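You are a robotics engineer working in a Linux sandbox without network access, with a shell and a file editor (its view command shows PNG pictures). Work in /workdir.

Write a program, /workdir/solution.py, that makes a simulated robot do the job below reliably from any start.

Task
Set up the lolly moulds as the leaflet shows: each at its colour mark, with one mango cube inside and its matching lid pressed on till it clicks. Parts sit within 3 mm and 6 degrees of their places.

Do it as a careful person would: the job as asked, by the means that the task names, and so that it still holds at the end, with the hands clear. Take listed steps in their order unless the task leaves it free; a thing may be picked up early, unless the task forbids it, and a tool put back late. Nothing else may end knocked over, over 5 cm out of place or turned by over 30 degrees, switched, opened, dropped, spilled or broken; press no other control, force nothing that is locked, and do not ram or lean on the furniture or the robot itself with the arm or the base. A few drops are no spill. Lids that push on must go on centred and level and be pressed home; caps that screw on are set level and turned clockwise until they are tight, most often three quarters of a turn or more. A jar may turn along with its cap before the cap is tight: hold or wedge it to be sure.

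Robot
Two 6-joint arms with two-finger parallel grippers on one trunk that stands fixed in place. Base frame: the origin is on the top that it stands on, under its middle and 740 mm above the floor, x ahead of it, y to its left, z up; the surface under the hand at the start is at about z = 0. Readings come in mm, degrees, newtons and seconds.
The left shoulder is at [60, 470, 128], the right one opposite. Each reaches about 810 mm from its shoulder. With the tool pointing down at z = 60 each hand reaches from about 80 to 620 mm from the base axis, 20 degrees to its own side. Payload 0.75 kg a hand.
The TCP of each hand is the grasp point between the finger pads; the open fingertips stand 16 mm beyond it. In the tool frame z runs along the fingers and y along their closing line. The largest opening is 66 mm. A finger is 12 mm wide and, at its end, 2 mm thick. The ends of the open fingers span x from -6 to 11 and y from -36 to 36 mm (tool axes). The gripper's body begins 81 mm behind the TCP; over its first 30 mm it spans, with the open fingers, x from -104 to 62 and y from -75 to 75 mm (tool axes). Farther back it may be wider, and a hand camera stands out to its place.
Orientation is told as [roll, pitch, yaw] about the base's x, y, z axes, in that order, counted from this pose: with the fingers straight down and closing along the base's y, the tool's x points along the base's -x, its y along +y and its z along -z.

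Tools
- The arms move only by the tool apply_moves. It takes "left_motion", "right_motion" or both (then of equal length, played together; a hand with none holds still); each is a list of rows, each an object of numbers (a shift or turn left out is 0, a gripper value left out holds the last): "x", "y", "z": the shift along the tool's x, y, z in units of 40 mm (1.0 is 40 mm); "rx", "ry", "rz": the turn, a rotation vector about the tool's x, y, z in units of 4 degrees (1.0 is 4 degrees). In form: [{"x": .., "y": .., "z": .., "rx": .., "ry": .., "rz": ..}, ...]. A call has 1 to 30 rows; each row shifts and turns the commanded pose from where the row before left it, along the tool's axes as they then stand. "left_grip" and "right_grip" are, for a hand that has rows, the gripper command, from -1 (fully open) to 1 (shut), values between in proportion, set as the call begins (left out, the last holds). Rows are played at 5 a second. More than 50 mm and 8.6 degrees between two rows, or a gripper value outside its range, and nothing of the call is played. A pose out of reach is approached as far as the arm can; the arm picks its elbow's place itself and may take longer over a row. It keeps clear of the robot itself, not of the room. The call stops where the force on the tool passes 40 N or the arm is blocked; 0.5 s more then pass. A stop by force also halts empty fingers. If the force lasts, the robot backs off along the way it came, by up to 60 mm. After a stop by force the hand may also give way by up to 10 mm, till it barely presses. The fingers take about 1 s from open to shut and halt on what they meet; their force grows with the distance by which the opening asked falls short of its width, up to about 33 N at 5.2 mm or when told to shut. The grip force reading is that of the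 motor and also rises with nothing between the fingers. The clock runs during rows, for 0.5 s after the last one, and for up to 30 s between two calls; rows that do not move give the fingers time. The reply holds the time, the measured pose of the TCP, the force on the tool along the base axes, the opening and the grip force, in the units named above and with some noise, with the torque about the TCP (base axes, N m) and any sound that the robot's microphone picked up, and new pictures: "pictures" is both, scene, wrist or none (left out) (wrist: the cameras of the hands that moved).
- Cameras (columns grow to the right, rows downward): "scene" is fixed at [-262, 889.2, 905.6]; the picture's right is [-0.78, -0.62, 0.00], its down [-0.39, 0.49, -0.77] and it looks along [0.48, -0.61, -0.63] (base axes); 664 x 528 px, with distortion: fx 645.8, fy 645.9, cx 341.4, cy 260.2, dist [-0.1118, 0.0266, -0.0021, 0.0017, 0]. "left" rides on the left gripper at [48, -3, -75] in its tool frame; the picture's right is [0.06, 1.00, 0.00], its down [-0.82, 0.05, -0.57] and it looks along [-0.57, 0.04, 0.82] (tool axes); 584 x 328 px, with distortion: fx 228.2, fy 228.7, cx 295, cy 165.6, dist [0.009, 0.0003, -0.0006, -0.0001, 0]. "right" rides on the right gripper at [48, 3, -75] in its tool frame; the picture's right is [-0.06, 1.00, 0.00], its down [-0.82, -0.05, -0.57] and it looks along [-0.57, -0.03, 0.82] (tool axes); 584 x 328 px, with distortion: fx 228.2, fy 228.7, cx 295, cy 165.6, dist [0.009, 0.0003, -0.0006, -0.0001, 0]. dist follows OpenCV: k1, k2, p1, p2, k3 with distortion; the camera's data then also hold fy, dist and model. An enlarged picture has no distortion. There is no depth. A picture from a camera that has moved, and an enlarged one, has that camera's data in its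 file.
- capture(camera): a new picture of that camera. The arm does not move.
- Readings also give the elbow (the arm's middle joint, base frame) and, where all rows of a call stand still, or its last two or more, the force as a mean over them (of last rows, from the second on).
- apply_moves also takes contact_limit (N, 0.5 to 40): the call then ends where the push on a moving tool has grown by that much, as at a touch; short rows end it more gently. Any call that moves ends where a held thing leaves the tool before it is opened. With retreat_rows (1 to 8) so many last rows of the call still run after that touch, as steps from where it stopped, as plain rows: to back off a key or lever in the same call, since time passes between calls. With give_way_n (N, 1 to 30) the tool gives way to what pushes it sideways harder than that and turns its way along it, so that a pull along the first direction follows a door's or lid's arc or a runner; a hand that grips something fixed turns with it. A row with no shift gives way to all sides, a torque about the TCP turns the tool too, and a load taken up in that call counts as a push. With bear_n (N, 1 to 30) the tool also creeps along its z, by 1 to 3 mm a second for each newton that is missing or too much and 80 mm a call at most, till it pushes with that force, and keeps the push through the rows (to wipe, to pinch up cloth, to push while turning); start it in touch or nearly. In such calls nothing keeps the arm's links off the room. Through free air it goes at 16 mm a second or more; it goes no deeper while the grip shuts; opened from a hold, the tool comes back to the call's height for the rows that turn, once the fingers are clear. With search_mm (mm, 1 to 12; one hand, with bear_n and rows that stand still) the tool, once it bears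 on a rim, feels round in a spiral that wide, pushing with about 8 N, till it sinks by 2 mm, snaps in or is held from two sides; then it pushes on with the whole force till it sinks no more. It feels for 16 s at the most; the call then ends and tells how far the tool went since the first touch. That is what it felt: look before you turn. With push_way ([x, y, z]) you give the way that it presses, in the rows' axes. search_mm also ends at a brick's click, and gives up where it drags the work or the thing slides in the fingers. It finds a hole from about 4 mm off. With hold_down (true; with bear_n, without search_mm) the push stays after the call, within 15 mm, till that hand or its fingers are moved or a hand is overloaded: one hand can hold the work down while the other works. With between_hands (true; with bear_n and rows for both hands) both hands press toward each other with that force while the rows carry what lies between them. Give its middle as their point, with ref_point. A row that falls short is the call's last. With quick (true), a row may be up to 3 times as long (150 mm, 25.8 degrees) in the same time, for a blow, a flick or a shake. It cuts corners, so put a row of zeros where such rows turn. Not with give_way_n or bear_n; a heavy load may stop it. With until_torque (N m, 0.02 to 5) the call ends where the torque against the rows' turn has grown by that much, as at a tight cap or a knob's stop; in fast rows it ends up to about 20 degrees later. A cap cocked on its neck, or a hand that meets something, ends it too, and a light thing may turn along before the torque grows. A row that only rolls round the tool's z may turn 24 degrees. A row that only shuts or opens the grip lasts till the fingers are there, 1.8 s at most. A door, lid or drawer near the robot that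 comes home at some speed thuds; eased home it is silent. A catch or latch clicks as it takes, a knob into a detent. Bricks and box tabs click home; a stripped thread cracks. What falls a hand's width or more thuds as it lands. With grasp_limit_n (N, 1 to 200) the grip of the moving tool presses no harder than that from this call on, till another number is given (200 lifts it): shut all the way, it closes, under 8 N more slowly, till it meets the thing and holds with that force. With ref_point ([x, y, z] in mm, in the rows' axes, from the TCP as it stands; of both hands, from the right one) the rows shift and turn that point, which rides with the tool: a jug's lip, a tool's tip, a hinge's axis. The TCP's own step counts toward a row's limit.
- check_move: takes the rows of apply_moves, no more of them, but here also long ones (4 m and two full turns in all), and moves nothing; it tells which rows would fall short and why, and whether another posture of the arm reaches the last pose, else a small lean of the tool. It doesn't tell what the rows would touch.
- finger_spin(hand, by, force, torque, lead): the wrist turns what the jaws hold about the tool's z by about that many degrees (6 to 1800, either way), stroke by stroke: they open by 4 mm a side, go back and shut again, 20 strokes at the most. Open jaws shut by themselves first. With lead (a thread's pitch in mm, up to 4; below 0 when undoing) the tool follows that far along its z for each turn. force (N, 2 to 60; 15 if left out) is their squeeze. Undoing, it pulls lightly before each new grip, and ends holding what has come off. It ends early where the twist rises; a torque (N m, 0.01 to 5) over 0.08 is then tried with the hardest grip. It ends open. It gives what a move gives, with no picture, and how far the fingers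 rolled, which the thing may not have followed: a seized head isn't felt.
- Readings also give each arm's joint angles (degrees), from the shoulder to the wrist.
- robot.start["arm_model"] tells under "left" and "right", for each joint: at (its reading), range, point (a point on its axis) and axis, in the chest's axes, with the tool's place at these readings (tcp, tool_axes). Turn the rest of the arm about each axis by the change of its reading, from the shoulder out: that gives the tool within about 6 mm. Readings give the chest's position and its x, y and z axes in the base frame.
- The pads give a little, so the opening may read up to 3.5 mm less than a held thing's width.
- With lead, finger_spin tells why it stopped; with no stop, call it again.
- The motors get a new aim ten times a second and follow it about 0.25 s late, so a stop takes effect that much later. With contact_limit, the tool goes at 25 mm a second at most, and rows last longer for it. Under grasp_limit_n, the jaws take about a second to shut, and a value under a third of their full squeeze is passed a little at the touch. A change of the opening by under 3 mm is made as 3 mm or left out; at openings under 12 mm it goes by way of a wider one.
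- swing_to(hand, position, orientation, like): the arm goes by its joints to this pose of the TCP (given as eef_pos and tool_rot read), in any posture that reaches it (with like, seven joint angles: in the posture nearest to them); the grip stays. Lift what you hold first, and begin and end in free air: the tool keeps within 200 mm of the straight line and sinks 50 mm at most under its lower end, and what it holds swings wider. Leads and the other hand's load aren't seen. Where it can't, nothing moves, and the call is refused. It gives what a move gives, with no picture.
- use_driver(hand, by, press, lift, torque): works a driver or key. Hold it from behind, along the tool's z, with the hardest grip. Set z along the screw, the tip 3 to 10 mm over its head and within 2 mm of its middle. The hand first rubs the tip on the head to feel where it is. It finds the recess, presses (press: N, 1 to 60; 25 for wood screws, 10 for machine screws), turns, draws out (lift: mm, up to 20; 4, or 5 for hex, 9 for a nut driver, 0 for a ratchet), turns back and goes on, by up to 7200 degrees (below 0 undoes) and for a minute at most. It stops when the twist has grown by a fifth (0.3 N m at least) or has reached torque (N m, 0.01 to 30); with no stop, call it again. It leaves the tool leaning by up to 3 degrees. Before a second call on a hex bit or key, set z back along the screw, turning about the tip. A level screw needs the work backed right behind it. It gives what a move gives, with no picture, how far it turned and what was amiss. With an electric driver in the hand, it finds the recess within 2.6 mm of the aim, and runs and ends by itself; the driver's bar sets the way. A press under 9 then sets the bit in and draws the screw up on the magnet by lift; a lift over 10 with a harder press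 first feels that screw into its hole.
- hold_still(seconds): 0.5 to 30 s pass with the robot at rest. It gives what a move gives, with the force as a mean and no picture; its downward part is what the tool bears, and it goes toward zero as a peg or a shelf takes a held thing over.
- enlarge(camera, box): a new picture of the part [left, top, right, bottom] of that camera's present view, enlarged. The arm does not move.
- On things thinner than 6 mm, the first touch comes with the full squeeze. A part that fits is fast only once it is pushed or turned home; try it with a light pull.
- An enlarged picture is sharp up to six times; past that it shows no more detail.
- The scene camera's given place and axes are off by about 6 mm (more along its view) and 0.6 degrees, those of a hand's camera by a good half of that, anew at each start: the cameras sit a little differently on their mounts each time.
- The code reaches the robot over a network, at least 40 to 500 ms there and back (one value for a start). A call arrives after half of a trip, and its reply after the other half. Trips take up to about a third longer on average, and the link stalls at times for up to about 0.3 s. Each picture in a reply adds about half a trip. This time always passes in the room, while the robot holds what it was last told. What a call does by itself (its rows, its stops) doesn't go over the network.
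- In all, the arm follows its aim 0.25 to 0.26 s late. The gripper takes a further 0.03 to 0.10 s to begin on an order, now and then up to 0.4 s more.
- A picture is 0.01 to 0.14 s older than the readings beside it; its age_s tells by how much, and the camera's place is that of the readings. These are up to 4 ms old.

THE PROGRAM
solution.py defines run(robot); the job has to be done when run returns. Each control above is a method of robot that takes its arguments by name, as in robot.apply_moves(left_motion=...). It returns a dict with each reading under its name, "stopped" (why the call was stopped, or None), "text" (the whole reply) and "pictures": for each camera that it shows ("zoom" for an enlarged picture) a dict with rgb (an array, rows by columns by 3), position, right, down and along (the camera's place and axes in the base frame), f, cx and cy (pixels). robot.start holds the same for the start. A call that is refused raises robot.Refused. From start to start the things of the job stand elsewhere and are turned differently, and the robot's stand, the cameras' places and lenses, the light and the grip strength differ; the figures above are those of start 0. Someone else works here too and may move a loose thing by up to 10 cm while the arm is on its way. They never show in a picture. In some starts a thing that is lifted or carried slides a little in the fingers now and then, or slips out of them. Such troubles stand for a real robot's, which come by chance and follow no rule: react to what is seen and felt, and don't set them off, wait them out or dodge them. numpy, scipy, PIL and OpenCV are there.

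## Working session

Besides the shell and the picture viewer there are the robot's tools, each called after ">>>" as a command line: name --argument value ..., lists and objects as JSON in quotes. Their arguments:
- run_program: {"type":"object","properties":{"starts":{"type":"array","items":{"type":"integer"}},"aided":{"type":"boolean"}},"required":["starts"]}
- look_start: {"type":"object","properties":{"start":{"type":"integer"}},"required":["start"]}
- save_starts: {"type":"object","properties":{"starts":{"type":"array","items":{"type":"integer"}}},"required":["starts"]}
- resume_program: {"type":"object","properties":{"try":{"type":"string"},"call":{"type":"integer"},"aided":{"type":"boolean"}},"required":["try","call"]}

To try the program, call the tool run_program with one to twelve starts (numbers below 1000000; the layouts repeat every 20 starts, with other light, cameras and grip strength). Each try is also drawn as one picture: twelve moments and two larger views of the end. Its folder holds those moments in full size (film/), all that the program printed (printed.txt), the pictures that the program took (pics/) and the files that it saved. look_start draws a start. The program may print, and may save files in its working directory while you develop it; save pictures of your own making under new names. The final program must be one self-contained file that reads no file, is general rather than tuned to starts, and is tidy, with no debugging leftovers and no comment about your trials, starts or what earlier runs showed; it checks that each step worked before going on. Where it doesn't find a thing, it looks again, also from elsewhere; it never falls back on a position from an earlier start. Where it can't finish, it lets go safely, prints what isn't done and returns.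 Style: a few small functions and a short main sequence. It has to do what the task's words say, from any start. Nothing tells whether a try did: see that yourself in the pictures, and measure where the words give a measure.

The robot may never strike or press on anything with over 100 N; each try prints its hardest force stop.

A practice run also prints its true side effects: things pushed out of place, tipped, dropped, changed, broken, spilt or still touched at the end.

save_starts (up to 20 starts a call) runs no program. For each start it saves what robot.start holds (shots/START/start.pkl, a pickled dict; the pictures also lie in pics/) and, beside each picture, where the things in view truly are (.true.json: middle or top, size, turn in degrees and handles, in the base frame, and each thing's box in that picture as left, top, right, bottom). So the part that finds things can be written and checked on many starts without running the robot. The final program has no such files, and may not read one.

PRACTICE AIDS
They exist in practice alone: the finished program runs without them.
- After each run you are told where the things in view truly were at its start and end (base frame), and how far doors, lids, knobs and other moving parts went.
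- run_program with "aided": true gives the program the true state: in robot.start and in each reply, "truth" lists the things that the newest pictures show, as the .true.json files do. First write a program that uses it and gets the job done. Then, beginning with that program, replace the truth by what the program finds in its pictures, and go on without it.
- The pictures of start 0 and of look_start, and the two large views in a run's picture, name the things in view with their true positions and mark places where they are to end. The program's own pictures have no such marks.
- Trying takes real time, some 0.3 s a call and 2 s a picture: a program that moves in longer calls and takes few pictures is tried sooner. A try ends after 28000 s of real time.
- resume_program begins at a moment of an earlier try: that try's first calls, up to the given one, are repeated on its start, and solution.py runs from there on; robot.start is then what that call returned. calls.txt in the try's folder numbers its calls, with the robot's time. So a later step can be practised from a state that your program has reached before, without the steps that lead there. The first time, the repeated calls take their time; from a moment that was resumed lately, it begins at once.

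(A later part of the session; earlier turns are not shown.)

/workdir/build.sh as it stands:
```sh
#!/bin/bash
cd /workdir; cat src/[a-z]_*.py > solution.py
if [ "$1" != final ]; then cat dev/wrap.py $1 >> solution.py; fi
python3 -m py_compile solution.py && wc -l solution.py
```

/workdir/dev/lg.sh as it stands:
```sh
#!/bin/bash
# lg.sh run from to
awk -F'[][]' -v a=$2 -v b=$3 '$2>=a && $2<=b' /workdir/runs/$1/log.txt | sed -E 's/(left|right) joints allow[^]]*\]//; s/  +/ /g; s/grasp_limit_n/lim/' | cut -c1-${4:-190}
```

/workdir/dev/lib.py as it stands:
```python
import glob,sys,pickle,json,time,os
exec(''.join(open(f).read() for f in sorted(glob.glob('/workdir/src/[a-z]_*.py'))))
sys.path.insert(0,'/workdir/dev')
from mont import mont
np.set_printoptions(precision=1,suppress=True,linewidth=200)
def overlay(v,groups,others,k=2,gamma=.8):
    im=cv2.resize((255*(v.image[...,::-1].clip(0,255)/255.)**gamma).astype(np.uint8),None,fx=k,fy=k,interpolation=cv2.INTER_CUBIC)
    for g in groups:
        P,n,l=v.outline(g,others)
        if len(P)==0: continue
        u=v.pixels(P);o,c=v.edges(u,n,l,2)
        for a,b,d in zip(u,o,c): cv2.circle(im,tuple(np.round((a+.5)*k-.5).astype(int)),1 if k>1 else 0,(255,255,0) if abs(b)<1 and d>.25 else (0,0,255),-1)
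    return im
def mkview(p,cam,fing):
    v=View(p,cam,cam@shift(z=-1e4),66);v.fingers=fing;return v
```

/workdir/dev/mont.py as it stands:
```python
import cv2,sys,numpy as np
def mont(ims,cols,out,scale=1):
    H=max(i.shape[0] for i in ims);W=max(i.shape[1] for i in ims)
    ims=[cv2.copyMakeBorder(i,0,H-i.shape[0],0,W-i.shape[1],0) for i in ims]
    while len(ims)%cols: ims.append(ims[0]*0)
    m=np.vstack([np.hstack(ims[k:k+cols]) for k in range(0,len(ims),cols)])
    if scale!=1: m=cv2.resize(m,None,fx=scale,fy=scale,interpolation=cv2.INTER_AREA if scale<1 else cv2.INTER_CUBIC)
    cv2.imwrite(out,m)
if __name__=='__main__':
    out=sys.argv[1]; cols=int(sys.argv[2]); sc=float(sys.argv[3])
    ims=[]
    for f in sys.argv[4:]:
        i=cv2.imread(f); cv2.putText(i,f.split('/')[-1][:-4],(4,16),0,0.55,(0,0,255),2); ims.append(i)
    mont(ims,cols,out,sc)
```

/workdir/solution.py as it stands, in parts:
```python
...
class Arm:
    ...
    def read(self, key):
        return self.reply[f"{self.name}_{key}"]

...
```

```bash
cd /workdir && dev/lg.sh 032_start415 166 180 170; dev/lg.sh 032_start415 205 216 170; python3 dev/show.py 032_start415 2 0.55 47 48 50 53
```

```text
[166] look 47 left <[380.1 280.6 125.3] az-13 t42>
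[166] held True moved in tool axes [-0.2 -0.1 -1.4] [-0.2 0. 0.9]
[166] take (left gmould@[381. 281. 93.] <[378.9 279.4 79. ] az-13 t42> <[-2.4 0. 74.6] az-0 t42>) -> True
[167] l n22 <[366. 38.9 206.5] az-52 t1> F[-11.7 16.3 -8.8] w43.7/29.9 
[169] look 48 left <[367.7 39.3 206.8] az-52 t1>
[169] stand True [-0.5 -0.2 0.2] -0.05
[169] held True moved in tool axes [-2.8 -0. 8. ] [ -0.1 -12.1 0.3]
[169] aim (left H-70,-35,g,0) -> None
[170] l n20 <[378.2 281.1 137.9] az-11 t30> F[ 1.4 -1.1 4.9] w43.7/30.0 
[171] l n2 <[380. 278. 127.5] az-12 t30> F[ 1.5 -1. 5. ] w43.7/30.2 
[172] l n2 <[380.8 278.8 121.2] az-13 t30> F[ 0.5 -1.3 5.5] w43.7/30.1 
[173] l n2 <[380.9 279.6 108.1] az-11 t30> F[ 0.7 -2.1 4.5] w43.7/29.6 
[174] l n2 <[381.9 280.7 96.7] az-11 t30> F[ 0.9 -1.2 5.4] w43.7/29.8 
[175] l n2 <[380.7 278.3 84.9] az-12 t30> F[ 0.8 -1.2 5.6] w43.7/29.8 
[176] l n4 <[380.6 278.7 84.5] az-12 t30> F[-0.1 -1.6 3.3] w57.8/0.0 g58 
[177] l n4 <[381.2 279. 120.2] az-12 t30> F[-0.2 0. -7.7] w57.8/0.0 
[178] l n2 <[354.1 286.5 166.6] az-12 t30> F[ 1.3 0. -5.8] w65.6/0.1 g66 
[178] let_go (left) -> None
[179] l n13 <[330.5 514.2 226.7] az0 t1> F[-6.1 -0.9 -5. ] w65.6/0.1 
[180] r n20 <[449.2 -87.4 158.8] az-75 t31> F[-11.3 -8.4 -3.7] w65.9/0.1 
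[205] l n10 <[451.9 -84.2 145.3] az-54 t40> F[ 12.9 -19.9 1. ] w43.2/29.9 
[205] aim (left H-70,-35,g,0) -> <[452.9 -85.9 80.6] az-54 t42>
[207] l n1 d[ 0.4 -0.3 59.9] r[0. 0.1 0.2] F[ 13.6 -20.2 1.1] w43.2/29.8 
[208] l n1 d[ 0.2 0.6 53.5] r[-0. 0.2 0.2] F[ 13.4 -21.5 0.7] w43.2/29.1 
[209] l n3 d[ 2.7 0.4 52. ] r[-0.2 -0.6 0.3] F[ 4.9 -6.8 3.4] w43.2/29.6 
[210] l n1 d[-0.6 -0.7 51.3] r[-0.3 0.1 -0.2] F[ 0.3 -1.4 -0.5] w43.2/29.6 
[211] l n1 d[-0.9 -0.5 50.9] r[-0.2 0.1 -0.2] F[ 0.9 -1.1 0. ] w43.2/29.6 
[212] l n1 d[-0.3 0.3 50.5] r[-0.1 0.1 -0.2] F[ 5.3 -7.7 2.8] w43.2/29.6 
[213] l n2 d[ 1.3 1. 45.4] r[-0.2 -0.3 0.4] F[ 1.4 -2. 4.5] w43.2/29.4 
[214] l n3 d[ 5.2 -5.7 45. ] r[-1.8 -1.7 0. ] F[ 2.5 -3.2 13.4] w43.2/29.9 
[214] put (left <[452.9 -85.9 80.6] az-54 t42> H-70,-35,g,0) -> False
[215] l n4 <[453.7 -86.3 137.4] az-54 t42> F[-6.6 9.3 -4.2] w42.9/29.0 
[216] l n12 <[366.5 39.3 206.1] az-54 t1> F[-8.3 10.2 -5.1] w42.9/29.5 
```

View /tmp/z.png

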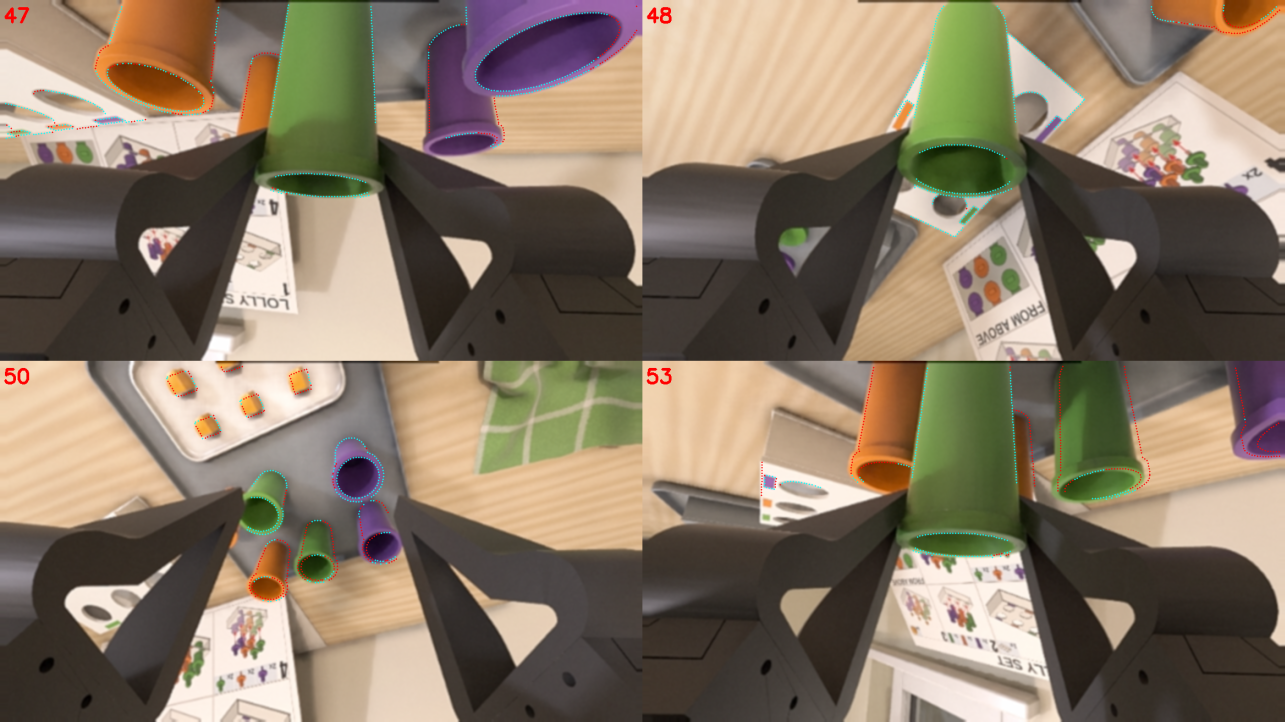

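```bash
cd /workdir && ./build.sh final && cp solution.py old/solution_final_b.py && python3 - <<'E'
import ast,re
s=open('/workdir/solution.py').read();t=ast.parse(s)
names=[n.name for n in ast.walk(t) if isinstance(n,(ast.FunctionDef,ast.ClassDef))]+[x.id for n in t.body if isinstance(n,ast.Assign) for x in n.targets if isinstance(x,ast.Name)]+[a.asname or a.name for n in t.body if isinstance(n,(ast.Import,ast.ImportFrom)) for a in n.names]
print('used once:',[n for n in names if len(re.findall(r'\b'+n+r'\b',s))<2])
print('suspicious:',re.findall(r'open\(|truth|pickle|imwrite|trial \d|start \d',s),'longest line',max(map(len,s.split('\n'))))
E
```

```text
1039 solution.py
used once: ['run']
suspicious: [] longest line 147
```

>>> run_program --starts '[501,502,503,504,505,507,509,511,513,515,516,517]'

```text
start 501: the program ran to its end; ended at 1898 s after 1330 calls; force stops 0; side effects: none; picture: runs/033_start501/film.png
truly, at the start (base frame, mm): lolly stand middle [352.0, 3.0, 26.0], turned 162.0 degrees; lolly mould middle [383.0, 330.0, 45.0], turned -90.0 degrees; mango cube middle [250.0, 385.0, 17.0], turned -90.0 degrees; lolly mould middle [468.0, 330.0, 45.0], turned -90.0 degrees; mango cube middle [292.0, 385.0, 17.0], turned -90.0 degrees; lolly mould middle [383.0, 250.0, 45.0], turned -90.0 degrees; mango cube middle [250.0, 330.0, 17.0], turned -90.0 degrees; lolly mould middle [468.0, 250.0, 45.0], turned -90.0 degrees; lolly mould middle [383.0, 410.0, 45.0], turned -90.0 degrees; mango cube middle [250.0, 275.0, 17.0], turned -90.0 degrees; lolly mould middle [468.0, 410.0, 45.0], turned -90.0 degrees; mango cube middle [292.0, 275.0, 17.0], turned -90.0 degrees; stick lid middle [412.0, -204.0, 55.0], turned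 -88.0 degrees; stick lid middle [322.0, -207.0, 55.0], turned -88.0 degrees; stick lid middle [418.0, -364.0, 55.0], turned -88.0 degrees; stick lid middle [328.0, -367.0, 55.0], turned -88.0 degrees
truly, at the end (base frame, mm): lolly stand middle [354.0, 5.0, 26.0], turned 162.0 degrees; lolly mould middle [430.0, 17.0, 48.0], turned 50.0 degrees; lolly mould middle [411.0, -50.0, 48.0], turned -134.0 degrees; lolly mould middle [364.0, 39.0, 48.0], turned -121.0 degrees; lolly mould middle [343.0, -28.0, 48.0], turned -140.0 degrees; lolly mould middle [277.0, -7.0, 48.0], turned -143.0 degrees; lolly mould middle [297.0, 60.0, 48.0], turned -116.0 degrees; mango cube middle [279.0, -8.0, 20.0], turned -132.0 degrees; stick lid middle [411.0, -50.0, 89.0], turned 162.0 degrees; stick lid middle [430.0, 17.0, 89.0], turned -18.0 degrees; stick lid middle [343.0, -28.0, 89.0], turned 163.0 degrees; stick lid middle [364.0, 39.0, 89.0], turned -17.0 degrees; stick lid middle [277.0, -7.0, 89.0], turned 163.0 degrees; stick lid middle [297.0, 60.0, 89.0], turned -18.0 degrees; napkin middle [351.0, 657.0, 18.0], its own corners [[315.0, 611.0, 1.0], [265.0, 679.0, 15.0], [380.0, 758.0, 1.0], [467.0, 548.0, 1.0]], 32% lying open; lolly mould tray middle [363.0, 330.0, 8.0], turned -90.0 degrees

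start 502: the program ran to its end; ended at 1460 s after 1021 calls; force stops 0; side effects: none; picture: runs/033_start502/film.png
truly, at the start (base frame, mm): lolly stand middle [354.0, 0.0, 26.0], turned 15.0 degrees; lolly mould middle [372.0, 295.0, 45.0], turned -91.0 degrees; mango cube middle [241.0, 353.0, 17.0], turned -91.0 degrees; lolly mould middle [457.0, 293.0, 45.0], turned -91.0 degrees; mango cube middle [283.0, 352.0, 17.0], turned -91.0 degrees; lolly mould middle [370.0, 215.0, 45.0], turned -91.0 degrees; mango cube middle [240.0, 298.0, 17.0], turned -91.0 degrees; lolly mould middle [561.0, 245.0, 41.0], turned 37.0 degrees; mango cube middle [282.0, 297.0, 17.0], turned -91.0 degrees; lolly mould middle [374.0, 375.0, 45.0], turned -91.0 degrees; mango cube middle [238.0, 243.0, 17.0], turned -91.0 degrees; lolly mould middle [459.0, 373.0, 45.0], turned -91.0 degrees; mango cube middle [280.0, 242.0, 17.0], turned -91.0 degrees; stick lid middle [408.0, -250.0, 55.0], turned -90.0 degrees; stick lid middle [318.0, -250.0, 55.0], turned -90.0 degrees; stick lid middle [408.0, -410.0, 55.0], turned -90.0 degrees
truly, at the end (base frame, mm): lolly stand middle [355.0, 2.0, 26.0], turned 15.0 degrees; lolly mould middle [296.0, -50.0, 48.0], turned -130.0 degrees; mango cube middle [366.0, -33.0, 20.0], turned -141.0 degrees; lolly mould middle [279.0, 18.0, 48.0], turned -153.0 degrees; lolly mould middle [365.0, -31.0, 48.0], turned 101.0 degrees; lolly mould middle [347.0, 36.0, 48.0], turned -31.0 degrees; mango cube middle [298.0, -48.0, 20.0], turned -156.0 degrees; lolly mould middle [414.0, 54.0, 48.0], turned -124.0 degrees; mango cube middle [281.0, 17.0, 20.0], turned 34.0 degrees; lolly mould middle [432.0, -13.0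, 48.0], turned -122.0 degrees; mango cube middle [345.0, 34.0, 19.0], turned 86.0 degrees; stick lid middle [296.0, -50.0, 89.0], turned -165.0 degrees; stick lid middle [279.0, 18.0, 89.0], turned -164.0 degrees; stick lid middle [347.0, 36.0, 89.0], turned -165.0 degrees; stick lid middle [365.0, -31.0, 89.0], turned -165.0 degrees; stick lid middle [414.0, 54.0, 89.0], turned -166.0 degrees

start 503: the program ran to its end; ended at 2040 s after 1626 calls; force stops 0; side effects: none; picture: runs/033_start503/film.png
truly, at the start (base frame, mm): lolly stand middle [337.0, -68.0, 26.0], turned 3.0 degrees; lolly mould middle [383.0, 230.0, 45.0], turned -90.0 degrees; mango cube middle [250.0, 285.0, 17.0], turned -90.0 degrees; lolly mould middle [468.0, 230.0, 45.0], turned -90.0 degrees; mango cube middle [292.0, 285.0, 17.0], turned -90.0 degrees; lolly mould middle [383.0, 150.0, 45.0], turned -90.0 degrees; mango cube middle [250.0, 230.0, 17.0], turned -90.0 degrees; lolly mould middle [468.0, 150.0, 45.0], turned -90.0 degrees; mango cube middle [292.0, 230.0, 17.0], turned -90.0 degrees; lolly mould middle [383.0, 310.0, 45.0], turned -90.0 degrees; mango cube middle [250.0, 175.0, 17.0], turned -90.0 degrees; lolly mould middle [468.0, 310.0, 45.0], turned -90.0 degrees; mango cube middle [292.0, 175.0, 17.0], turned -90.0 degrees; stick lid middle [434.0, -312.0, 55.0], turned -106.0 degrees; stick lid middle [347.0, -288.0, 55.0], turned -106.0 degrees; stick lid middle [390.0, -466.0, 55.0], turned -106.0 degrees
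truly, at the end (base frame, mm): lolly stand middle [337.0, -63.0, 26.0], turned 4.0 degrees; lolly mould middle [264.0, -32.0, 48.0], turned -94.0 degrees; lolly mould middle [270.0, -103.0, 48.0], turned -123.0 degrees; lolly mould middle [339.0, -97.0, 48.0], turned -81.0 degrees; lolly mould middle [333.0, -28.0, 48.0], turned -85.0 degrees; mango cube middle [270.0, -101.0, 19.0], turned -5.0 degrees; lolly mould middle [404.0, -24.0, 48.0], turned -140.0 degrees; mango cube middle [332.0, -27.0, 20.0], turned -76.0 degrees; lolly mould middle [409.0, -92.0, 48.0], turned -125.0 degrees; mango cube middle [264.0, -30.0, 20.0], turned -65.0 degrees; stick lid middle [270.0, -103.0, 89.0], turned -175.0 degrees; stick lid middle [264.0, -32.0, 89.0], turned -175.0 degrees; stick lid middle [339.0, -97.0, 89.0], turned -175.0 degrees; stick lid middle [333.0, -28.0, 89.0], turned -176.0 degrees; stick lid middle [409.0, -92.0, 89.0], turned -176.0 degrees; stick lid middle [404.0, -24.0, 89.0], turned 2.0 degrees

start 504: the program ran to its end; ended at 1342 s after 796 calls; force stops 0; side effects: none; picture: runs/033_start504/film.png
truly, at the start (base frame, mm): lolly stand middle [377.0, -56.0, 26.0], turned -159.0 degrees; lolly mould middle [383.0, 230.0, 45.0], turned -90.0 degrees; mango cube middle [250.0, 285.0, 17.0], turned -90.0 degrees; lolly mould middle [468.0, 230.0, 45.0], turned -90.0 degrees; mango cube middle [292.0, 285.0, 17.0], turned -90.0 degrees; lolly mould middle [383.0, 150.0, 45.0], turned -90.0 degrees; mango cube middle [250.0, 230.0, 17.0], turned -90.0 degrees; lolly mould middle [449.0, 158.0, 45.0], turned 10.0 degrees; mango cube middle [292.0, 230.0, 17.0], turned -90.0 degrees; lolly mould middle [383.0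, 310.0, 45.0], turned -90.0 degrees; mango cube middle [250.0, 175.0, 17.0], turned -90.0 degrees; lolly mould middle [468.0, 310.0, 45.0], turned -90.0 degrees; mango cube middle [292.0, 175.0, 17.0], turned -90.0 degrees; stick lid middle [429.0, -309.0, 55.0], turned -95.0 degrees; stick lid middle [339.0, -301.0, 55.0], turned -95.0 degrees; stick lid middle [415.0, -468.0, 55.0], turned -95.0 degrees
truly, at the end (base frame, mm): lolly stand middle [377.0, -56.0, 26.0], turned -159.0 degrees; lolly mould middle [455.0, -64.0, 48.0], turned -80.0 degrees; lolly mould middle [429.0, 1.0, 48.0], turned -115.0 degrees; lolly mould middle [390.0, -88.0, 48.0], turned -115.0 degrees; lolly mould middle [364.0, -22.0, 48.0], turned 3.0 degrees; mango cube middle [323.0, -117.0, 20.0], turned -132.0 degrees; lolly mould middle [299.0, -47.0, 48.0], turned -95.0 degrees; mango cube middle [296.0, -44.0, 20.0], turned 114.0 degrees; lolly mould middle [324.0, -113.0, 48.0], turned -145.0 degrees; mango cube middle [365.0, -21.0, 20.0], turned -70.0 degrees; stick lid middle [455.0, -64.0, 89.0], turned -159.0 degrees; stick lid middle [429.0, 1.0, 89.0], turned -159.0 degrees; stick lid middle [364.0, -22.0, 89.0], turned -160.0 degrees; stick lid middle [390.0, -88.0, 89.0], turned -160.0 degrees; stick lid middle [324.0, -113.0, 89.0], turned -160.0 degrees; stick lid middle [299.0, -47.0, 89.0], turned -159.0 degrees

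start 505: the program ran to its end; ended at 1399 s after 983 calls; force stops 0; side effects: none; picture: runs/033_start505/film.png
truly, at the start (base frame, mm): lolly stand middle [326.0, -56.0, 26.0], turned -3.0 degrees; lolly mould middle [378.0, 247.0, 45.0], turned -88.0 degrees; mango cube middle [243.0, 296.0, 17.0], turned -88.0 degrees; lolly mould middle [463.0, 250.0, 45.0], turned -88.0 degrees; mango cube middle [285.0, 298.0, 17.0], turned -88.0 degrees; lolly mould middle [381.0, 167.0, 45.0], turned -88.0 degrees; mango cube middle [246.0, 241.0, 17.0], turned -88.0 degrees; lolly mould middle [495.0, 159.0, 45.0], turned 83.0 degrees; mango cube middle [288.0, 243.0, 17.0], turned -88.0 degrees; lolly mould middle [375.0, 327.0, 45.0], turned -88.0 degrees; mango cube middle [248.0, 186.0, 17.0], turned -88.0 degrees; lolly mould middle [460.0, 330.0, 45.0], turned -88.0 degrees; mango cube middle [290.0, 188.0, 17.0], turned -88.0 degrees; stick lid middle [404.0, -266.0, 55.0], turned -77.0 degrees; stick lid middle [316.0, -287.0, 55.0], turned -77.0 degrees; stick lid middle [441.0, -421.0, 55.0], turned -77.0 degrees
truly, at the end (base frame, mm): lolly stand middle [326.0, -54.0, 26.0], turned -2.0 degrees; lolly mould middle [254.0, -87.0, 48.0], turned 30.0 degrees; lolly mould middle [257.0, -16.0, 48.0], turned -116.0 degrees; lolly mould middle [325.0, -88.0, 48.0], turned -110.0 degrees; mango cube middle [254.0, -87.0, 20.0], turned 16.0 degrees; lolly mould middle [328.0, -18.0, 48.0], turned 55.0 degrees; lolly mould middle [398.0, -21.0, 48.0], turned -129.0 degrees; mango cube middle [258.0, -16.0, 20.0], turned -43.0 degrees; lolly mould middle [395.0, -91.0, 48.0], turned -140.0 degrees; mango cube middle [330.0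, -20.0, 20.0], turned 149.0 degrees; stick lid middle [254.0, -87.0, 89.0], turned 179.0 degrees; stick lid middle [257.0, -16.0, 89.0], turned 179.0 degrees; stick lid middle [325.0, -88.0, 89.0], turned -2.0 degrees; stick lid middle [328.0, -18.0, 89.0], turned 179.0 degrees; stick lid middle [395.0, -91.0, 89.0], turned 178.0 degrees; stick lid middle [398.0, -21.0, 89.0], turned -2.0 degrees

start 507: the program ran to its end; ended at 1426 s after 990 calls; force stops 0; side effects: none; picture: runs/033_start507/film.png
truly, at the start (base frame, mm): lolly stand middle [357.0, -18.0, 26.0], turned -5.0 degrees; lolly mould middle [381.0, 297.0, 45.0], turned -90.0 degrees; mango cube middle [249.0, 351.0, 17.0], turned -90.0 degrees; lolly mould middle [466.0, 297.0, 45.0], turned -90.0 degrees; mango cube middle [291.0, 351.0, 17.0], turned -90.0 degrees; lolly mould middle [381.0, 217.0, 45.0], turned -90.0 degrees; mango cube middle [249.0, 296.0, 17.0], turned -90.0 degrees; lolly mould middle [466.0, 217.0, 45.0], turned -90.0 degrees; mango cube middle [291.0, 296.0, 17.0], turned -90.0 degrees; lolly mould middle [381.0, 377.0, 45.0], turned -90.0 degrees; mango cube middle [249.0, 241.0, 17.0], turned -90.0 degrees; lolly mould middle [466.0, 377.0, 45.0], turned -90.0 degrees; mango cube middle [291.0, 241.0, 17.0], turned -90.0 degrees; stick lid middle [417.0, -261.0, 55.0], turned -90.0 degrees; stick lid middle [327.0, -260.0, 55.0], turned -90.0 degrees; stick lid middle [416.0, -421.0, 55.0], turned -90.0 degrees
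truly, at the end (base frame, mm): lolly stand middle [358.0, -17.0, 26.0], turned -6.0 degrees; lolly mould middle [285.0, -44.0, 48.0], turned -115.0 degrees; lolly mould middle [293.0, 26.0, 48.0], turned -122.0 degrees; lolly mould middle [355.0, -52.0, 48.0], turned -102.0 degrees; mango cube middle [284.0, -44.0, 20.0], turned -76.0 degrees; lolly mould middle [362.0, 18.0, 48.0], turned -102.0 degrees; lolly mould middle [431.0, 12.0, 48.0], turned -129.0 degrees; mango cube middle [364.0, 17.0, 20.0], turned -152.0 degrees; lolly mould middle [425.0, -59.0, 48.0], turned -130.0 degrees; mango cube middle [289.0, 27.0, 20.0], turned -158.0 degrees; stick lid middle [285.0, -44.0, 89.0], turned 174.0 degrees; stick lid middle [293.0, 26.0, 89.0], turned -5.0 degrees; stick lid middle [355.0, -52.0, 89.0], turned 174.0 degrees; stick lid middle [362.0, 18.0, 89.0], turned -6.0 degrees; stick lid middle [431.0, 12.0, 89.0], turned 176.0 degrees; stick lid middle [425.0, -59.0, 89.0], turned 174.0 degrees

start 509: the program ran to its end; ended at 2086 s after 1208 calls; force stops 0; side effects: none; picture: runs/033_start509/film.png
truly, at the start (base frame, mm): lolly stand middle [367.0, -72.0, 26.0], turned -87.0 degrees; lolly mould middle [368.0, 248.0, 45.0], turned -88.0 degrees; mango cube middle [234.0, 297.0, 17.0], turned -88.0 degrees; lolly mould middle [453.0, 251.0, 45.0], turned -88.0 degrees; mango cube middle [276.0, 299.0, 17.0], turned -88.0 degrees; lolly mould middle [371.0, 168.0, 45.0], turned -88.0 degrees; mango cube middle [236.0, 242.0, 17.0], turned -88.0 degrees; lolly mould middle [456.0, 171.0, 45.0], turned -88.0 degrees; mango cube middle [278.0, 244.0, 17.0], turned -88.0 degrees; lolly mould middle [365.0, 328.0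, 45.0], turned -88.0 degrees; mango cube middle [238.0, 187.0, 17.0], turned -88.0 degrees; lolly mould middle [450.0, 331.0, 45.0], turned -88.0 degrees; mango cube middle [280.0, 189.0, 17.0], turned -88.0 degrees; stick lid middle [406.0, -272.0, 55.0], turned -81.0 degrees; stick lid middle [317.0, -285.0, 55.0], turned -81.0 degrees; stick lid middle [430.0, -430.0, 55.0], turned -81.0 degrees
truly, at the end (base frame, mm): lolly stand middle [366.0, -71.0, 26.0], turned -87.0 degrees; lolly mould middle [327.0, -4.0, 48.0], turned -117.0 degrees; lolly mould middle [397.0, 1.0, 48.0], turned -126.0 degrees; lolly mould middle [331.0, -72.0, 48.0], turned -97.0 degrees; mango cube middle [402.0, -67.0, 20.0], turned -134.0 degrees; lolly mould middle [401.0, -70.0, 48.0], turned -139.0 degrees; mango cube middle [330.0, -70.0, 20.0], turned -94.0 degrees; lolly mould middle [335.0, -144.0, 48.0], turned -160.0 degrees; mango cube middle [328.0, -7.0, 20.0], turned 20.0 degrees; lolly mould middle [405.0, -139.0, 48.0], turned -52.0 degrees; mango cube middle [397.0, -1.0, 20.0], turned 135.0 degrees; stick lid middle [327.0, -4.0, 89.0], turned -87.0 degrees; stick lid middle [397.0, 1.0, 89.0], turned 93.0 degrees; stick lid middle [401.0, -70.0, 89.0], turned 93.0 degrees; stick lid middle [331.0, -72.0, 89.0], turned 93.0 degrees; stick lid middle [335.0, -144.0, 89.0], turned -87.0 degrees

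start 511: the program ran to its end; ended at 1515 s after 895 calls; force stops 0; side effects: none; picture: runs/033_start511/film.png
truly, at the start (base frame, mm): lolly stand middle [378.0, -102.0, 26.0], turned -169.0 degrees; lolly mould middle [371.0, 194.0, 45.0], turned -86.0 degrees; mango cube middle [235.0, 239.0, 17.0], turned -86.0 degrees; lolly mould middle [456.0, 199.0, 45.0], turned -86.0 degrees; mango cube middle [277.0, 242.0, 17.0], turned -86.0 degrees; lolly mould middle [376.0, 114.0, 45.0], turned -86.0 degrees; mango cube middle [238.0, 184.0, 17.0], turned -86.0 degrees; lolly mould middle [449.0, 105.0, 45.0], turned 173.0 degrees; mango cube middle [280.0, 187.0, 17.0], turned -86.0 degrees; lolly mould middle [365.0, 273.0, 45.0], turned -86.0 degrees; mango cube middle [242.0, 129.0, 17.0], turned -86.0 degrees; lolly mould middle [450.0, 279.0, 45.0], turned -86.0 degrees; mango cube middle [284.0, 132.0, 17.0], turned -86.0 degrees; stick lid middle [421.0, -349.0, 55.0], turned -93.0 degrees; stick lid middle [332.0, -345.0, 55.0], turned -93.0 degrees; stick lid middle [413.0, -509.0, 55.0], turned -93.0 degrees
truly, at the end (base frame, mm): lolly stand middle [378.0, -102.0, 26.0], turned -170.0 degrees; lolly mould middle [453.0, -123.0, 48.0], turned -148.0 degrees; lolly mould middle [442.0, -54.0, 48.0], turned -87.0 degrees; lolly mould middle [385.0, -137.0, 48.0], turned -103.0 degrees; mango cube middle [304.0, -76.0, 21.0], turned -120.0 degrees; lolly mould middle [373.0, -68.0, 48.0], turned 158.0 degrees; mango cube middle [370.0, -66.0, 20.0], turned -18.0 degrees; lolly mould middle [303.0, -80.0, 48.0], turned -91.0 degrees; mango cube middle [387.0, -137.0, 20.0], turned -165.0 degrees; lolly mould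 middle [316.0, -149.0, 48.0], turned -81.0 degrees; mango cube middle [313.0, -147.0, 20.0], turned -114.0 degrees; stick lid middle [453.0, -123.0, 89.0], turned -169.0 degrees; stick lid middle [442.0, -54.0, 89.0], turned -169.0 degrees; stick lid middle [385.0, -137.0, 89.0], turned 10.0 degrees; stick lid middle [373.0, -68.0, 89.0], turned 11.0 degrees; stick lid middle [316.0, -149.0, 89.0], turned -169.0 degrees

start 513: the program ran to its end; ended at 1645 s after 1183 calls; force stops 0; side effects: none; picture: runs/033_start513/film.png
truly, at the start (base frame, mm): lolly stand middle [280.0, -102.0, 26.0], turned 133.0 degrees; lolly mould middle [351.0, 217.0, 45.0], turned -73.0 degrees; mango cube middle [200.0, 285.0, 17.0], turned -90.0 degrees; lolly mould middle [418.0, 230.0, 45.0], turned -90.0 degrees; mango cube middle [242.0, 285.0, 17.0], turned -90.0 degrees; lolly mould middle [333.0, 150.0, 45.0], turned -90.0 degrees; mango cube middle [200.0, 230.0, 17.0], turned -90.0 degrees; lolly mould middle [407.0, 143.0, 45.0], turned 163.0 degrees; mango cube middle [242.0, 230.0, 17.0], turned -90.0 degrees; lolly mould middle [333.0, 310.0, 45.0], turned -90.0 degrees; mango cube middle [200.0, 175.0, 17.0], turned -90.0 degrees; lolly mould middle [418.0, 310.0, 45.0], turned -90.0 degrees; mango cube middle [242.0, 175.0, 17.0], turned -90.0 degrees; stick lid middle [341.0, -317.0, 55.0], turned -88.0 degrees; stick lid middle [251.0, -320.0, 55.0], turned -88.0 degrees; stick lid middle [347.0, -477.0, 55.0], turned -88.0 degrees
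truly, at the end (base frame, mm): lolly stand middle [279.0, -103.0, 26.0], turned 133.0 degrees; lolly mould middle [353.0, -130.0, 48.0], turned -85.0 degrees; lolly mould middle [302.0, -178.0, 48.0], turned -17.0 degrees; lolly mould middle [253.0, -127.0, 48.0], turned -108.0 degrees; lolly mould middle [304.0, -80.0, 48.0], turned 146.0 degrees; lolly mould middle [205.0, -77.0, 48.0], turned -138.0 degrees; mango cube middle [253.0, -26.0, 20.0], turned -21.0 degrees; lolly mould middle [255.0, -28.0, 48.0], turned -20.0 degrees; mango cube middle [206.0, -79.0, 20.0], turned 59.0 degrees; stick lid middle [302.0, -178.0, 89.0], turned -46.0 degrees; stick lid middle [353.0, -130.0, 89.0], turned 133.0 degrees; stick lid middle [253.0, -127.0, 89.0], turned 134.0 degrees; stick lid middle [304.0, -80.0, 89.0], turned 135.0 degrees; stick lid middle [205.0, -77.0, 89.0], turned -47.0 degrees; stick lid middle [255.0, -28.0, 89.0], turned -47.0 degrees; napkin middle [301.0, 557.0, 18.0], its own corners [[265.0, 511.0, 1.0], [216.0, 579.0, 15.0], [330.0, 658.0, 1.0], [417.0, 447.0, 1.0]], 32% lying open

start 515: the program ran to its end; ended at 1601 s after 1080 calls; force stops 0; side effects: none; picture: runs/033_start515/film.png
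truly, at the start (base frame, mm): lolly stand middle [412.0, -20.0, 26.0], turned 96.0 degrees; lolly mould middle [383.0, 280.0, 45.0], turned -90.0 degrees; mango cube middle [250.0, 335.0, 17.0], turned -90.0 degrees; lolly mould middle [468.0, 280.0, 45.0], turned -90.0 degrees; mango cube middle [292.0, 335.0, 17.0], turned -90.0 degrees; lolly mould middle [383.0, 200.0, 45.0], turned -90.0 degrees; mango cube middle [250.0, 280.0, 17.0], turned -90.0 degrees; lolly mould middle [477.0, 210.0, 45.0], turned -99.0 degrees; mango cube middle [292.0, 280.0, 17.0], turned -90.0 degrees; lolly mould middle [383.0, 360.0, 45.0], turned -90.0 degrees; mango cube middle [250.0, 225.0, 17.0], turned -90.0 degrees; lolly mould middle [468.0, 360.0, 45.0], turned -90.0 degrees; mango cube middle [292.0, 225.0, 17.0], turned -90.0 degrees; stick lid middle [405.0, -242.0, 55.0], turned -82.0 degrees; stick lid middle [316.0, -254.0, 55.0], turned -82.0 degrees; stick lid middle [427.0, -400.0, 55.0], turned -82.0 degrees
truly, at the end (base frame, mm): lolly stand middle [411.0, -18.0, 26.0], turned 96.0 degrees; lolly mould middle [454.0, -83.0, 48.0], turned -136.0 degrees; lolly mould middle [383.0, -90.0, 48.0], turned -74.0 degrees; lolly mould middle [376.0, -21.0, 48.0], turned 99.0 degrees; lolly mould middle [445.0, -14.0, 48.0], turned -116.0 degrees; mango cube middle [446.0, -16.0, 20.0], turned -106.0 degrees; lolly mould middle [367.0, 47.0, 48.0], turned -111.0 degrees; mango cube middle [367.0, 44.0, 20.0], turned -48.0 degrees; lolly mould middle [438.0, 56.0, 48.0], turned -127.0 degrees; stick lid middle [383.0, -90.0, 89.0], turned -84.0 degrees; stick lid middle [454.0, -83.0, 89.0], turned -84.0 degrees; stick lid middle [376.0, -21.0, 89.0], turned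 -84.0 degrees; stick lid middle [445.0, -14.0, 89.0], turned 97.0 degrees; stick lid middle [367.0, 47.0, 89.0], turned -84.0 degrees; stick lid middle [438.0, 56.0, 89.0], turned -83.0 degrees; napkin middle [351.0, 607.0, 18.0], its own corners [[315.0, 561.0, 1.0], [266.0, 629.0, 15.0], [380.0, 708.0, 1.0], [467.0, 497.0, 1.0]], 32% lying open

start 516: the program ran to its end; ended at 2009 s after 1305 calls; force stops 0; side effects: none; picture: runs/033_start516/film.png
truly, at the start (base frame, mm): lolly stand middle [362.0, -119.0, 26.0], turned -84.0 degrees; lolly mould middle [367.0, 180.0, 45.0], turned -88.0 degrees; mango cube middle [233.0, 230.0, 17.0], turned -88.0 degrees; lolly mould middle [452.0, 182.0, 45.0], turned -88.0 degrees; mango cube middle [275.0, 231.0, 17.0], turned -88.0 degrees; lolly mould middle [370.0, 100.0, 45.0], turned -88.0 degrees; mango cube middle [235.0, 175.0, 17.0], turned -88.0 degrees; lolly mould middle [455.0, 102.0, 45.0], turned -88.0 degrees; mango cube middle [277.0, 176.0, 17.0], turned -88.0 degrees; lolly mould middle [365.0, 259.0, 45.0], turned -88.0 degrees; mango cube middle [237.0, 120.0, 17.0], turned -88.0 degrees; lolly mould middle [450.0, 262.0, 45.0], turned -88.0 degrees; mango cube middle [279.0, 121.0, 17.0], turned -88.0 degrees; stick lid middle [421.0, -345.0, 55.0], turned -102.0 degrees; stick lid middle [333.0, -327.0, 55.0], turned -102.0 degrees; stick lid middle [387.0, -502.0, 55.0], turned -102.0 degrees
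truly, at the end (base frame, mm): lolly stand middle [360.0, -120.0, 26.0], turned -84.0 degrees; lolly mould middle [317.0, -54.0, 48.0], turned 104.0 degrees; mango cube middle [324.0, -122.0, 20.0], turned 30.0 degrees; lolly mould middle [388.0, -46.0, 48.0], turned -97.0 degrees; lolly mould middle [395.0, -115.0, 48.0], turned -75.0 degrees; mango cube middle [318.0, -55.0, 20.0], turned 153.0 degrees; lolly mould middle [326.0, -125.0, 48.0], turned -107.0 degrees; mango cube middle [386.0, -46.0, 20.0], turned -142.0 degrees; lolly mould middle [333.0, -194.0, 48.0], turned -3.0 degrees; lolly mould middle [403.0, -186.0, 48.0], turned -159.0 degrees; stick lid middle [317.0, -54.0, 89.0], turned -84.0 degrees; stick lid middle [388.0, -46.0, 89.0], turned 97.0 degrees; stick lid middle [326.0, -125.0, 89.0], turned -83.0 degrees; stick lid middle [395.0, -115.0, 89.0], turned -84.0 degrees; stick lid middle [333.0, -194.0, 89.0], turned -84.0 degrees; stick lid middle [403.0, -186.0, 89.0], turned -84.0 degrees

start 517: the program ran to its end; ended at 1755 s after 968 calls; force stops 0; side effects: none; picture: runs/033_start517/film.png
truly, at the start (base frame, mm): lolly stand middle [394.0, -58.0, 26.0], turned -79.0 degrees; lolly mould middle [371.0, 228.0, 45.0], turned -90.0 degrees; mango cube middle [238.0, 282.0, 17.0], turned -90.0 degrees; lolly mould middle [456.0, 229.0, 45.0], turned -90.0 degrees; mango cube middle [280.0, 282.0, 17.0], turned -90.0 degrees; lolly mould middle [371.0, 148.0, 45.0], turned -90.0 degrees; mango cube middle [239.0, 227.0, 17.0], turned -90.0 degrees; lolly mould middle [490.0, 123.0, 45.0], turned 107.0 degrees; mango cube middle [281.0, 227.0, 17.0], turned -90.0 degrees; lolly mould middle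 [371.0, 308.0, 45.0], turned -90.0 degrees; mango cube middle [239.0, 172.0, 17.0], turned -90.0 degrees; lolly mould middle [456.0, 309.0, 45.0], turned -90.0 degrees; mango cube middle [281.0, 172.0, 17.0], turned -90.0 degrees; stick lid middle [397.0, -293.0, 55.0], turned -85.0 degrees; stick lid middle [308.0, -301.0, 55.0], turned -85.0 degrees; stick lid middle [412.0, -453.0, 55.0], turned -85.0 degrees
truly, at the end (base frame, mm): lolly stand middle [393.0, -56.0, 26.0], turned -79.0 degrees; lolly mould middle [414.0, 19.0, 48.0], turned -102.0 degrees; lolly mould middle [344.0, 7.0, 48.0], turned 137.0 degrees; lolly mould middle [358.0, -62.0, 48.0], turned -97.0 degrees; mango cube middle [360.0, -63.0, 20.0], turned -29.0 degrees; lolly mould middle [427.0, -49.0, 48.0], turned 59.0 degrees; lolly mould middle [372.0, -131.0, 48.0], turned -142.0 degrees; mango cube middle [343.0, 7.0, 20.0], turned 12.0 degrees; lolly mould middle [442.0, -119.0, 48.0], turned -29.0 degrees; mango cube middle [415.0, 19.0, 20.0], turned -145.0 degrees; stick lid middle [344.0, 7.0, 89.0], turned -79.0 degrees; stick lid middle [414.0, 19.0, 89.0], turned 102.0 degrees; stick lid middle [358.0, -62.0, 89.0], turned 101.0 degrees; stick lid middle [427.0, -49.0, 89.0], turned -79.0 degrees; stick lid middle [442.0, -119.0, 89.0], turned -78.0 degrees; stick lid middle [372.0, -131.0, 89.0], turned -79.0 degrees
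```

```bash
cd /workdir && cmp solution.py old/solution_final_b.py && cmp solution.py runs/033_start501/solution.py && echo same; cat runs/033*/printed.txt | wc -c; ls runs/033_start501/film; python3 - <<'E'
import sys,glob,os,json,cv2,numpy as np
sys.path.insert(0,'dev')
from mont import mont
# final truth as reported: stand (x,y,yaw), moulds, lid yaws
T={501:((354,5,162),[(430,17),(411,-50),(364,39),(343,-28),(277,-7),(297,60)],[162,-18,163,-17,163,-18]),
502:((355,2,15),[(296,-50),(279,18),(365,-31),(347,36),(414,54),(432,-13)],[-165,-164,-165,-165,-166]),
503:((337,-63,4),[(264,-32),(270,-103),(339,-97),(333,-28),(404,-24),(409,-92)],[-175,-175,-175,-176,-176,2]),
504:((377,-56,-159),[(455,-64),(429,1),(390,-88),(364,-22),(299,-47),(324,-113)],[-159,-159,-160,-160,-160,-159]),
505:((326,-54,-2),[(254,-87),(257,-16),(325,-88),(328,-18),(398,-21),(395,-91)],[179,179,-2,179,178,-2]),
507:((358,-17,-6),[(285,-44),(293,26),(355,-52),(362,18),(431,12),(425,-59)],[174,-5,174,-6,176,174]),
509:((366,-71,-87),[(327,-4),(397,1),(331,-72),(401,-70),(335,-144),(405,-139)],[-87,93,93,93,-87]),
511:((378,-102,-170),[(453,-123),(442,-54),(385,-137),(373,-68),(303,-80),(316,-149)],[-169,-169,10,11,-169]),
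513:((279,-103,133),[(353,-130),(302,-178),(253,-127),(304,-80),(205,-77),(255,-28)],[-46,133,134,135,-47,-47]),
515:((411,-18,96),[(454,-83),(383,-90),(376,-21),(445,-14),(367,47),(438,56)],[-84,-84,-84,97,-84,-83]),
516:((360,-120,-84),[(317,-54),(388,-46),(395,-115),(326,-125),(333,-194),(403,-186)],[-84,97,-83,-84,-84,-84]),
517:((393,-56,-79),[(414,19),(344,7),(358,-62),(427,-49),(372,-131),(442,-119)],[-79,102,101,-79,-78,-79])}
for s,((x,y,a),M,Y) in T.items():
    c,n=np.cos(np.radians(a)),np.sin(np.radians(a));H=np.array([(x+c*i-n*j,y+n*i+c*j) for i in(-70,0,70) for j in(-35,35)])
    print(s,'worst mould mm',round(max(np.linalg.norm(H-m,axis=1).min() for m in M),1),'worst lid deg',max(abs((v-a+90)%180-90) for v in Y))
ims=[]
for r in sorted(glob.glob('runs/033*')):
    fs=sorted([f for f in glob.glob(r+'/pics/*.png') if not os.path.basename(f).startswith('000')],key=lambda f:int(os.path.basename(f).split('_')[0]))
    a=cv2.resize(cv2.imread(fs[-1]),(427,240));film=cv2.imread(r+'/film.png')[430:600,990:1245]
    im=np.hstack([cv2.resize(film,(360,240),interpolation=cv2.INTER_CUBIC),a]);cv2.putText(im,r[-3:],(6,26),0,.9,(0,0,255),2);ims.append(im)
mont(ims,2,'/tmp/z.png',1.0)
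E
```

```text
same
0
00_0s.png
01_52s.png
02_112s.png
03_170s.png
04_279s.png
05_433s.png
06_669s.png
07_871s.png
08_1075s.png
09_1256s.png
10_1546s.png
11_1898s.png
501 worst mould mm 1.4 worst lid deg 1
502 worst mould mm 1.2 worst lid deg 1
503 worst mould mm 1.6 worst lid deg 2
504 worst mould mm 1.4 worst lid deg 1
505 worst mould mm 1.3 worst lid deg 1
507 worst mould mm 1.5 worst lid deg 2
509 worst mould mm 1.3 worst lid deg 0
511 worst mould mm 1.8 worst lid deg 1
513 worst mould mm 1.9 worst lid deg 2
515 worst mould mm 2.1 worst lid deg 1
516 worst mould mm 1.6 worst lid deg 1
517 worst mould mm 1.6 worst lid deg 1
```

View /tmp/z.png

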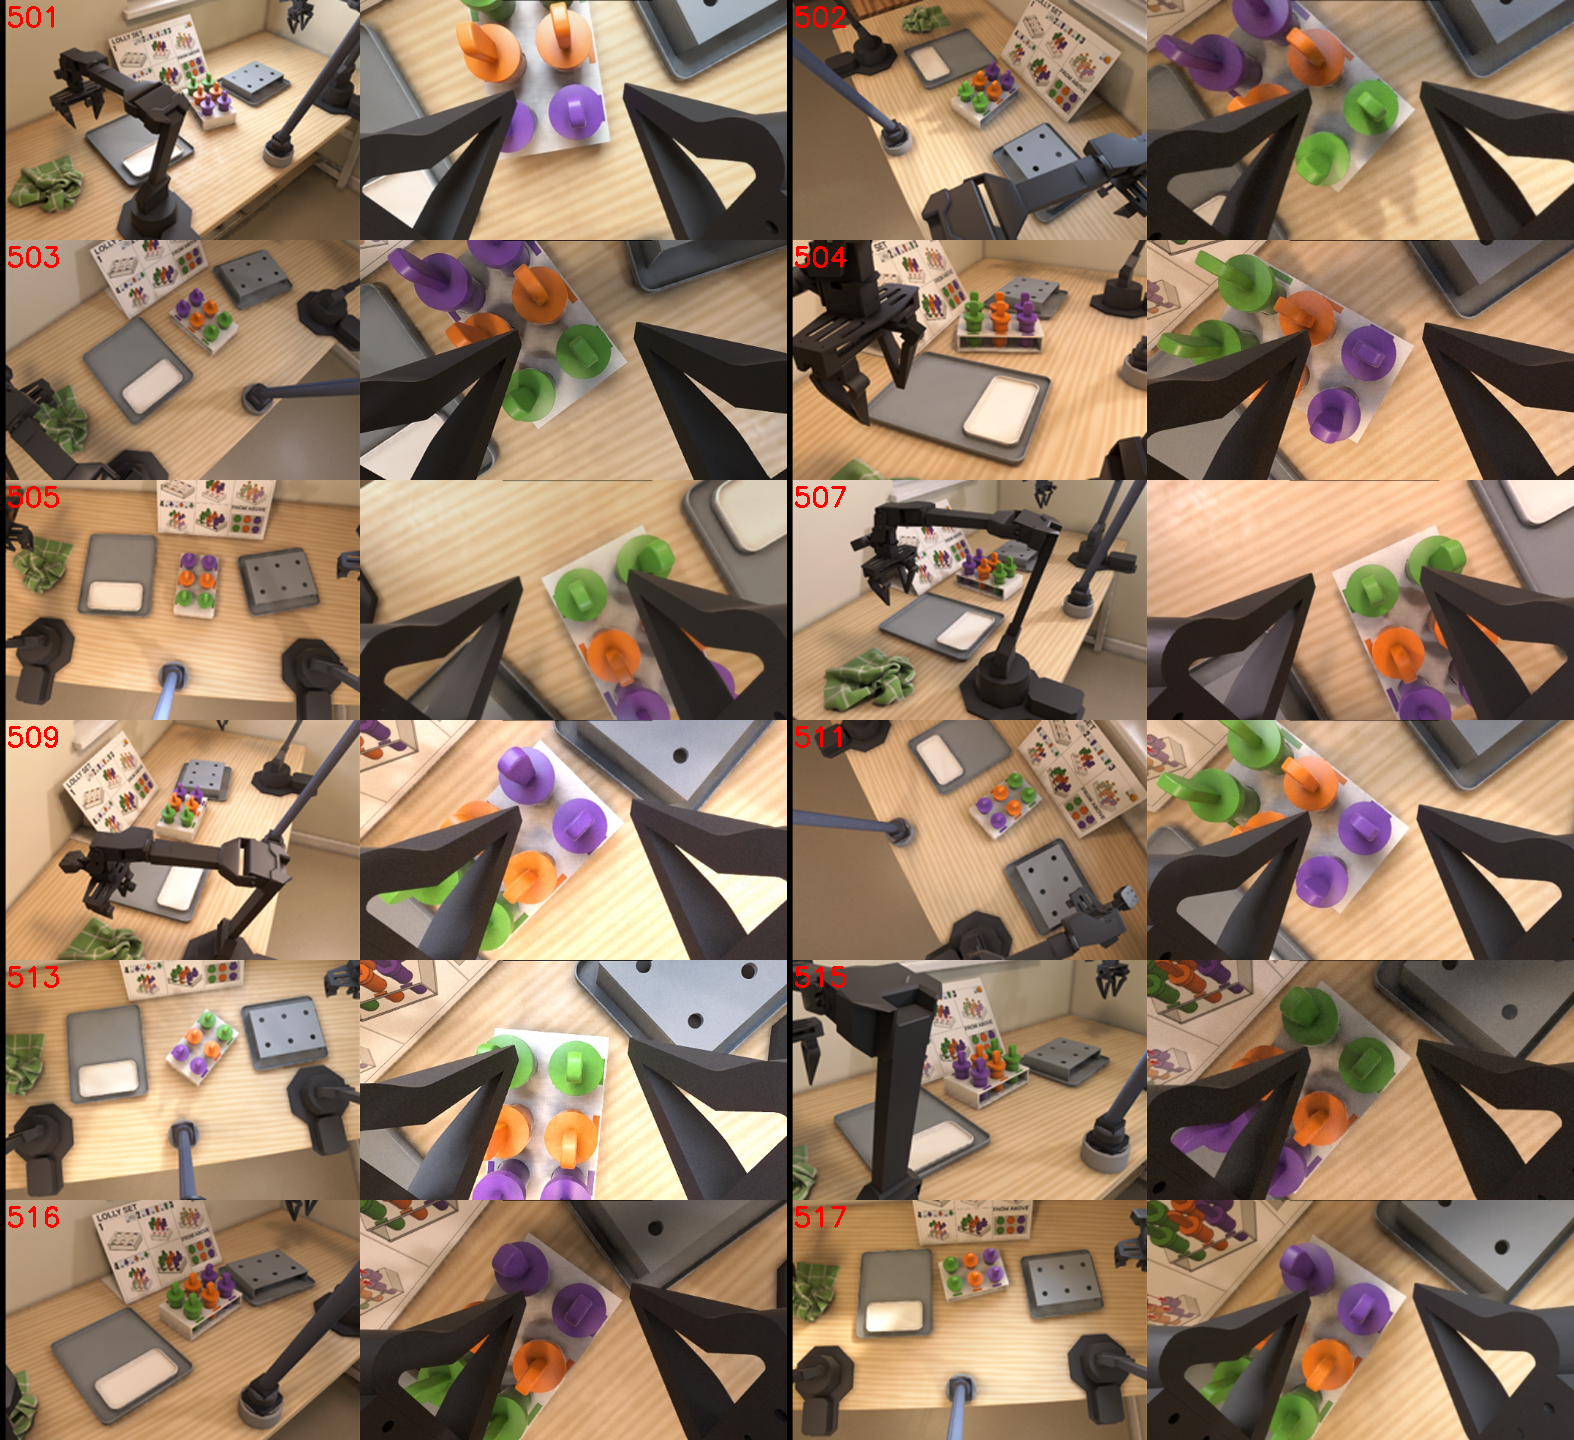

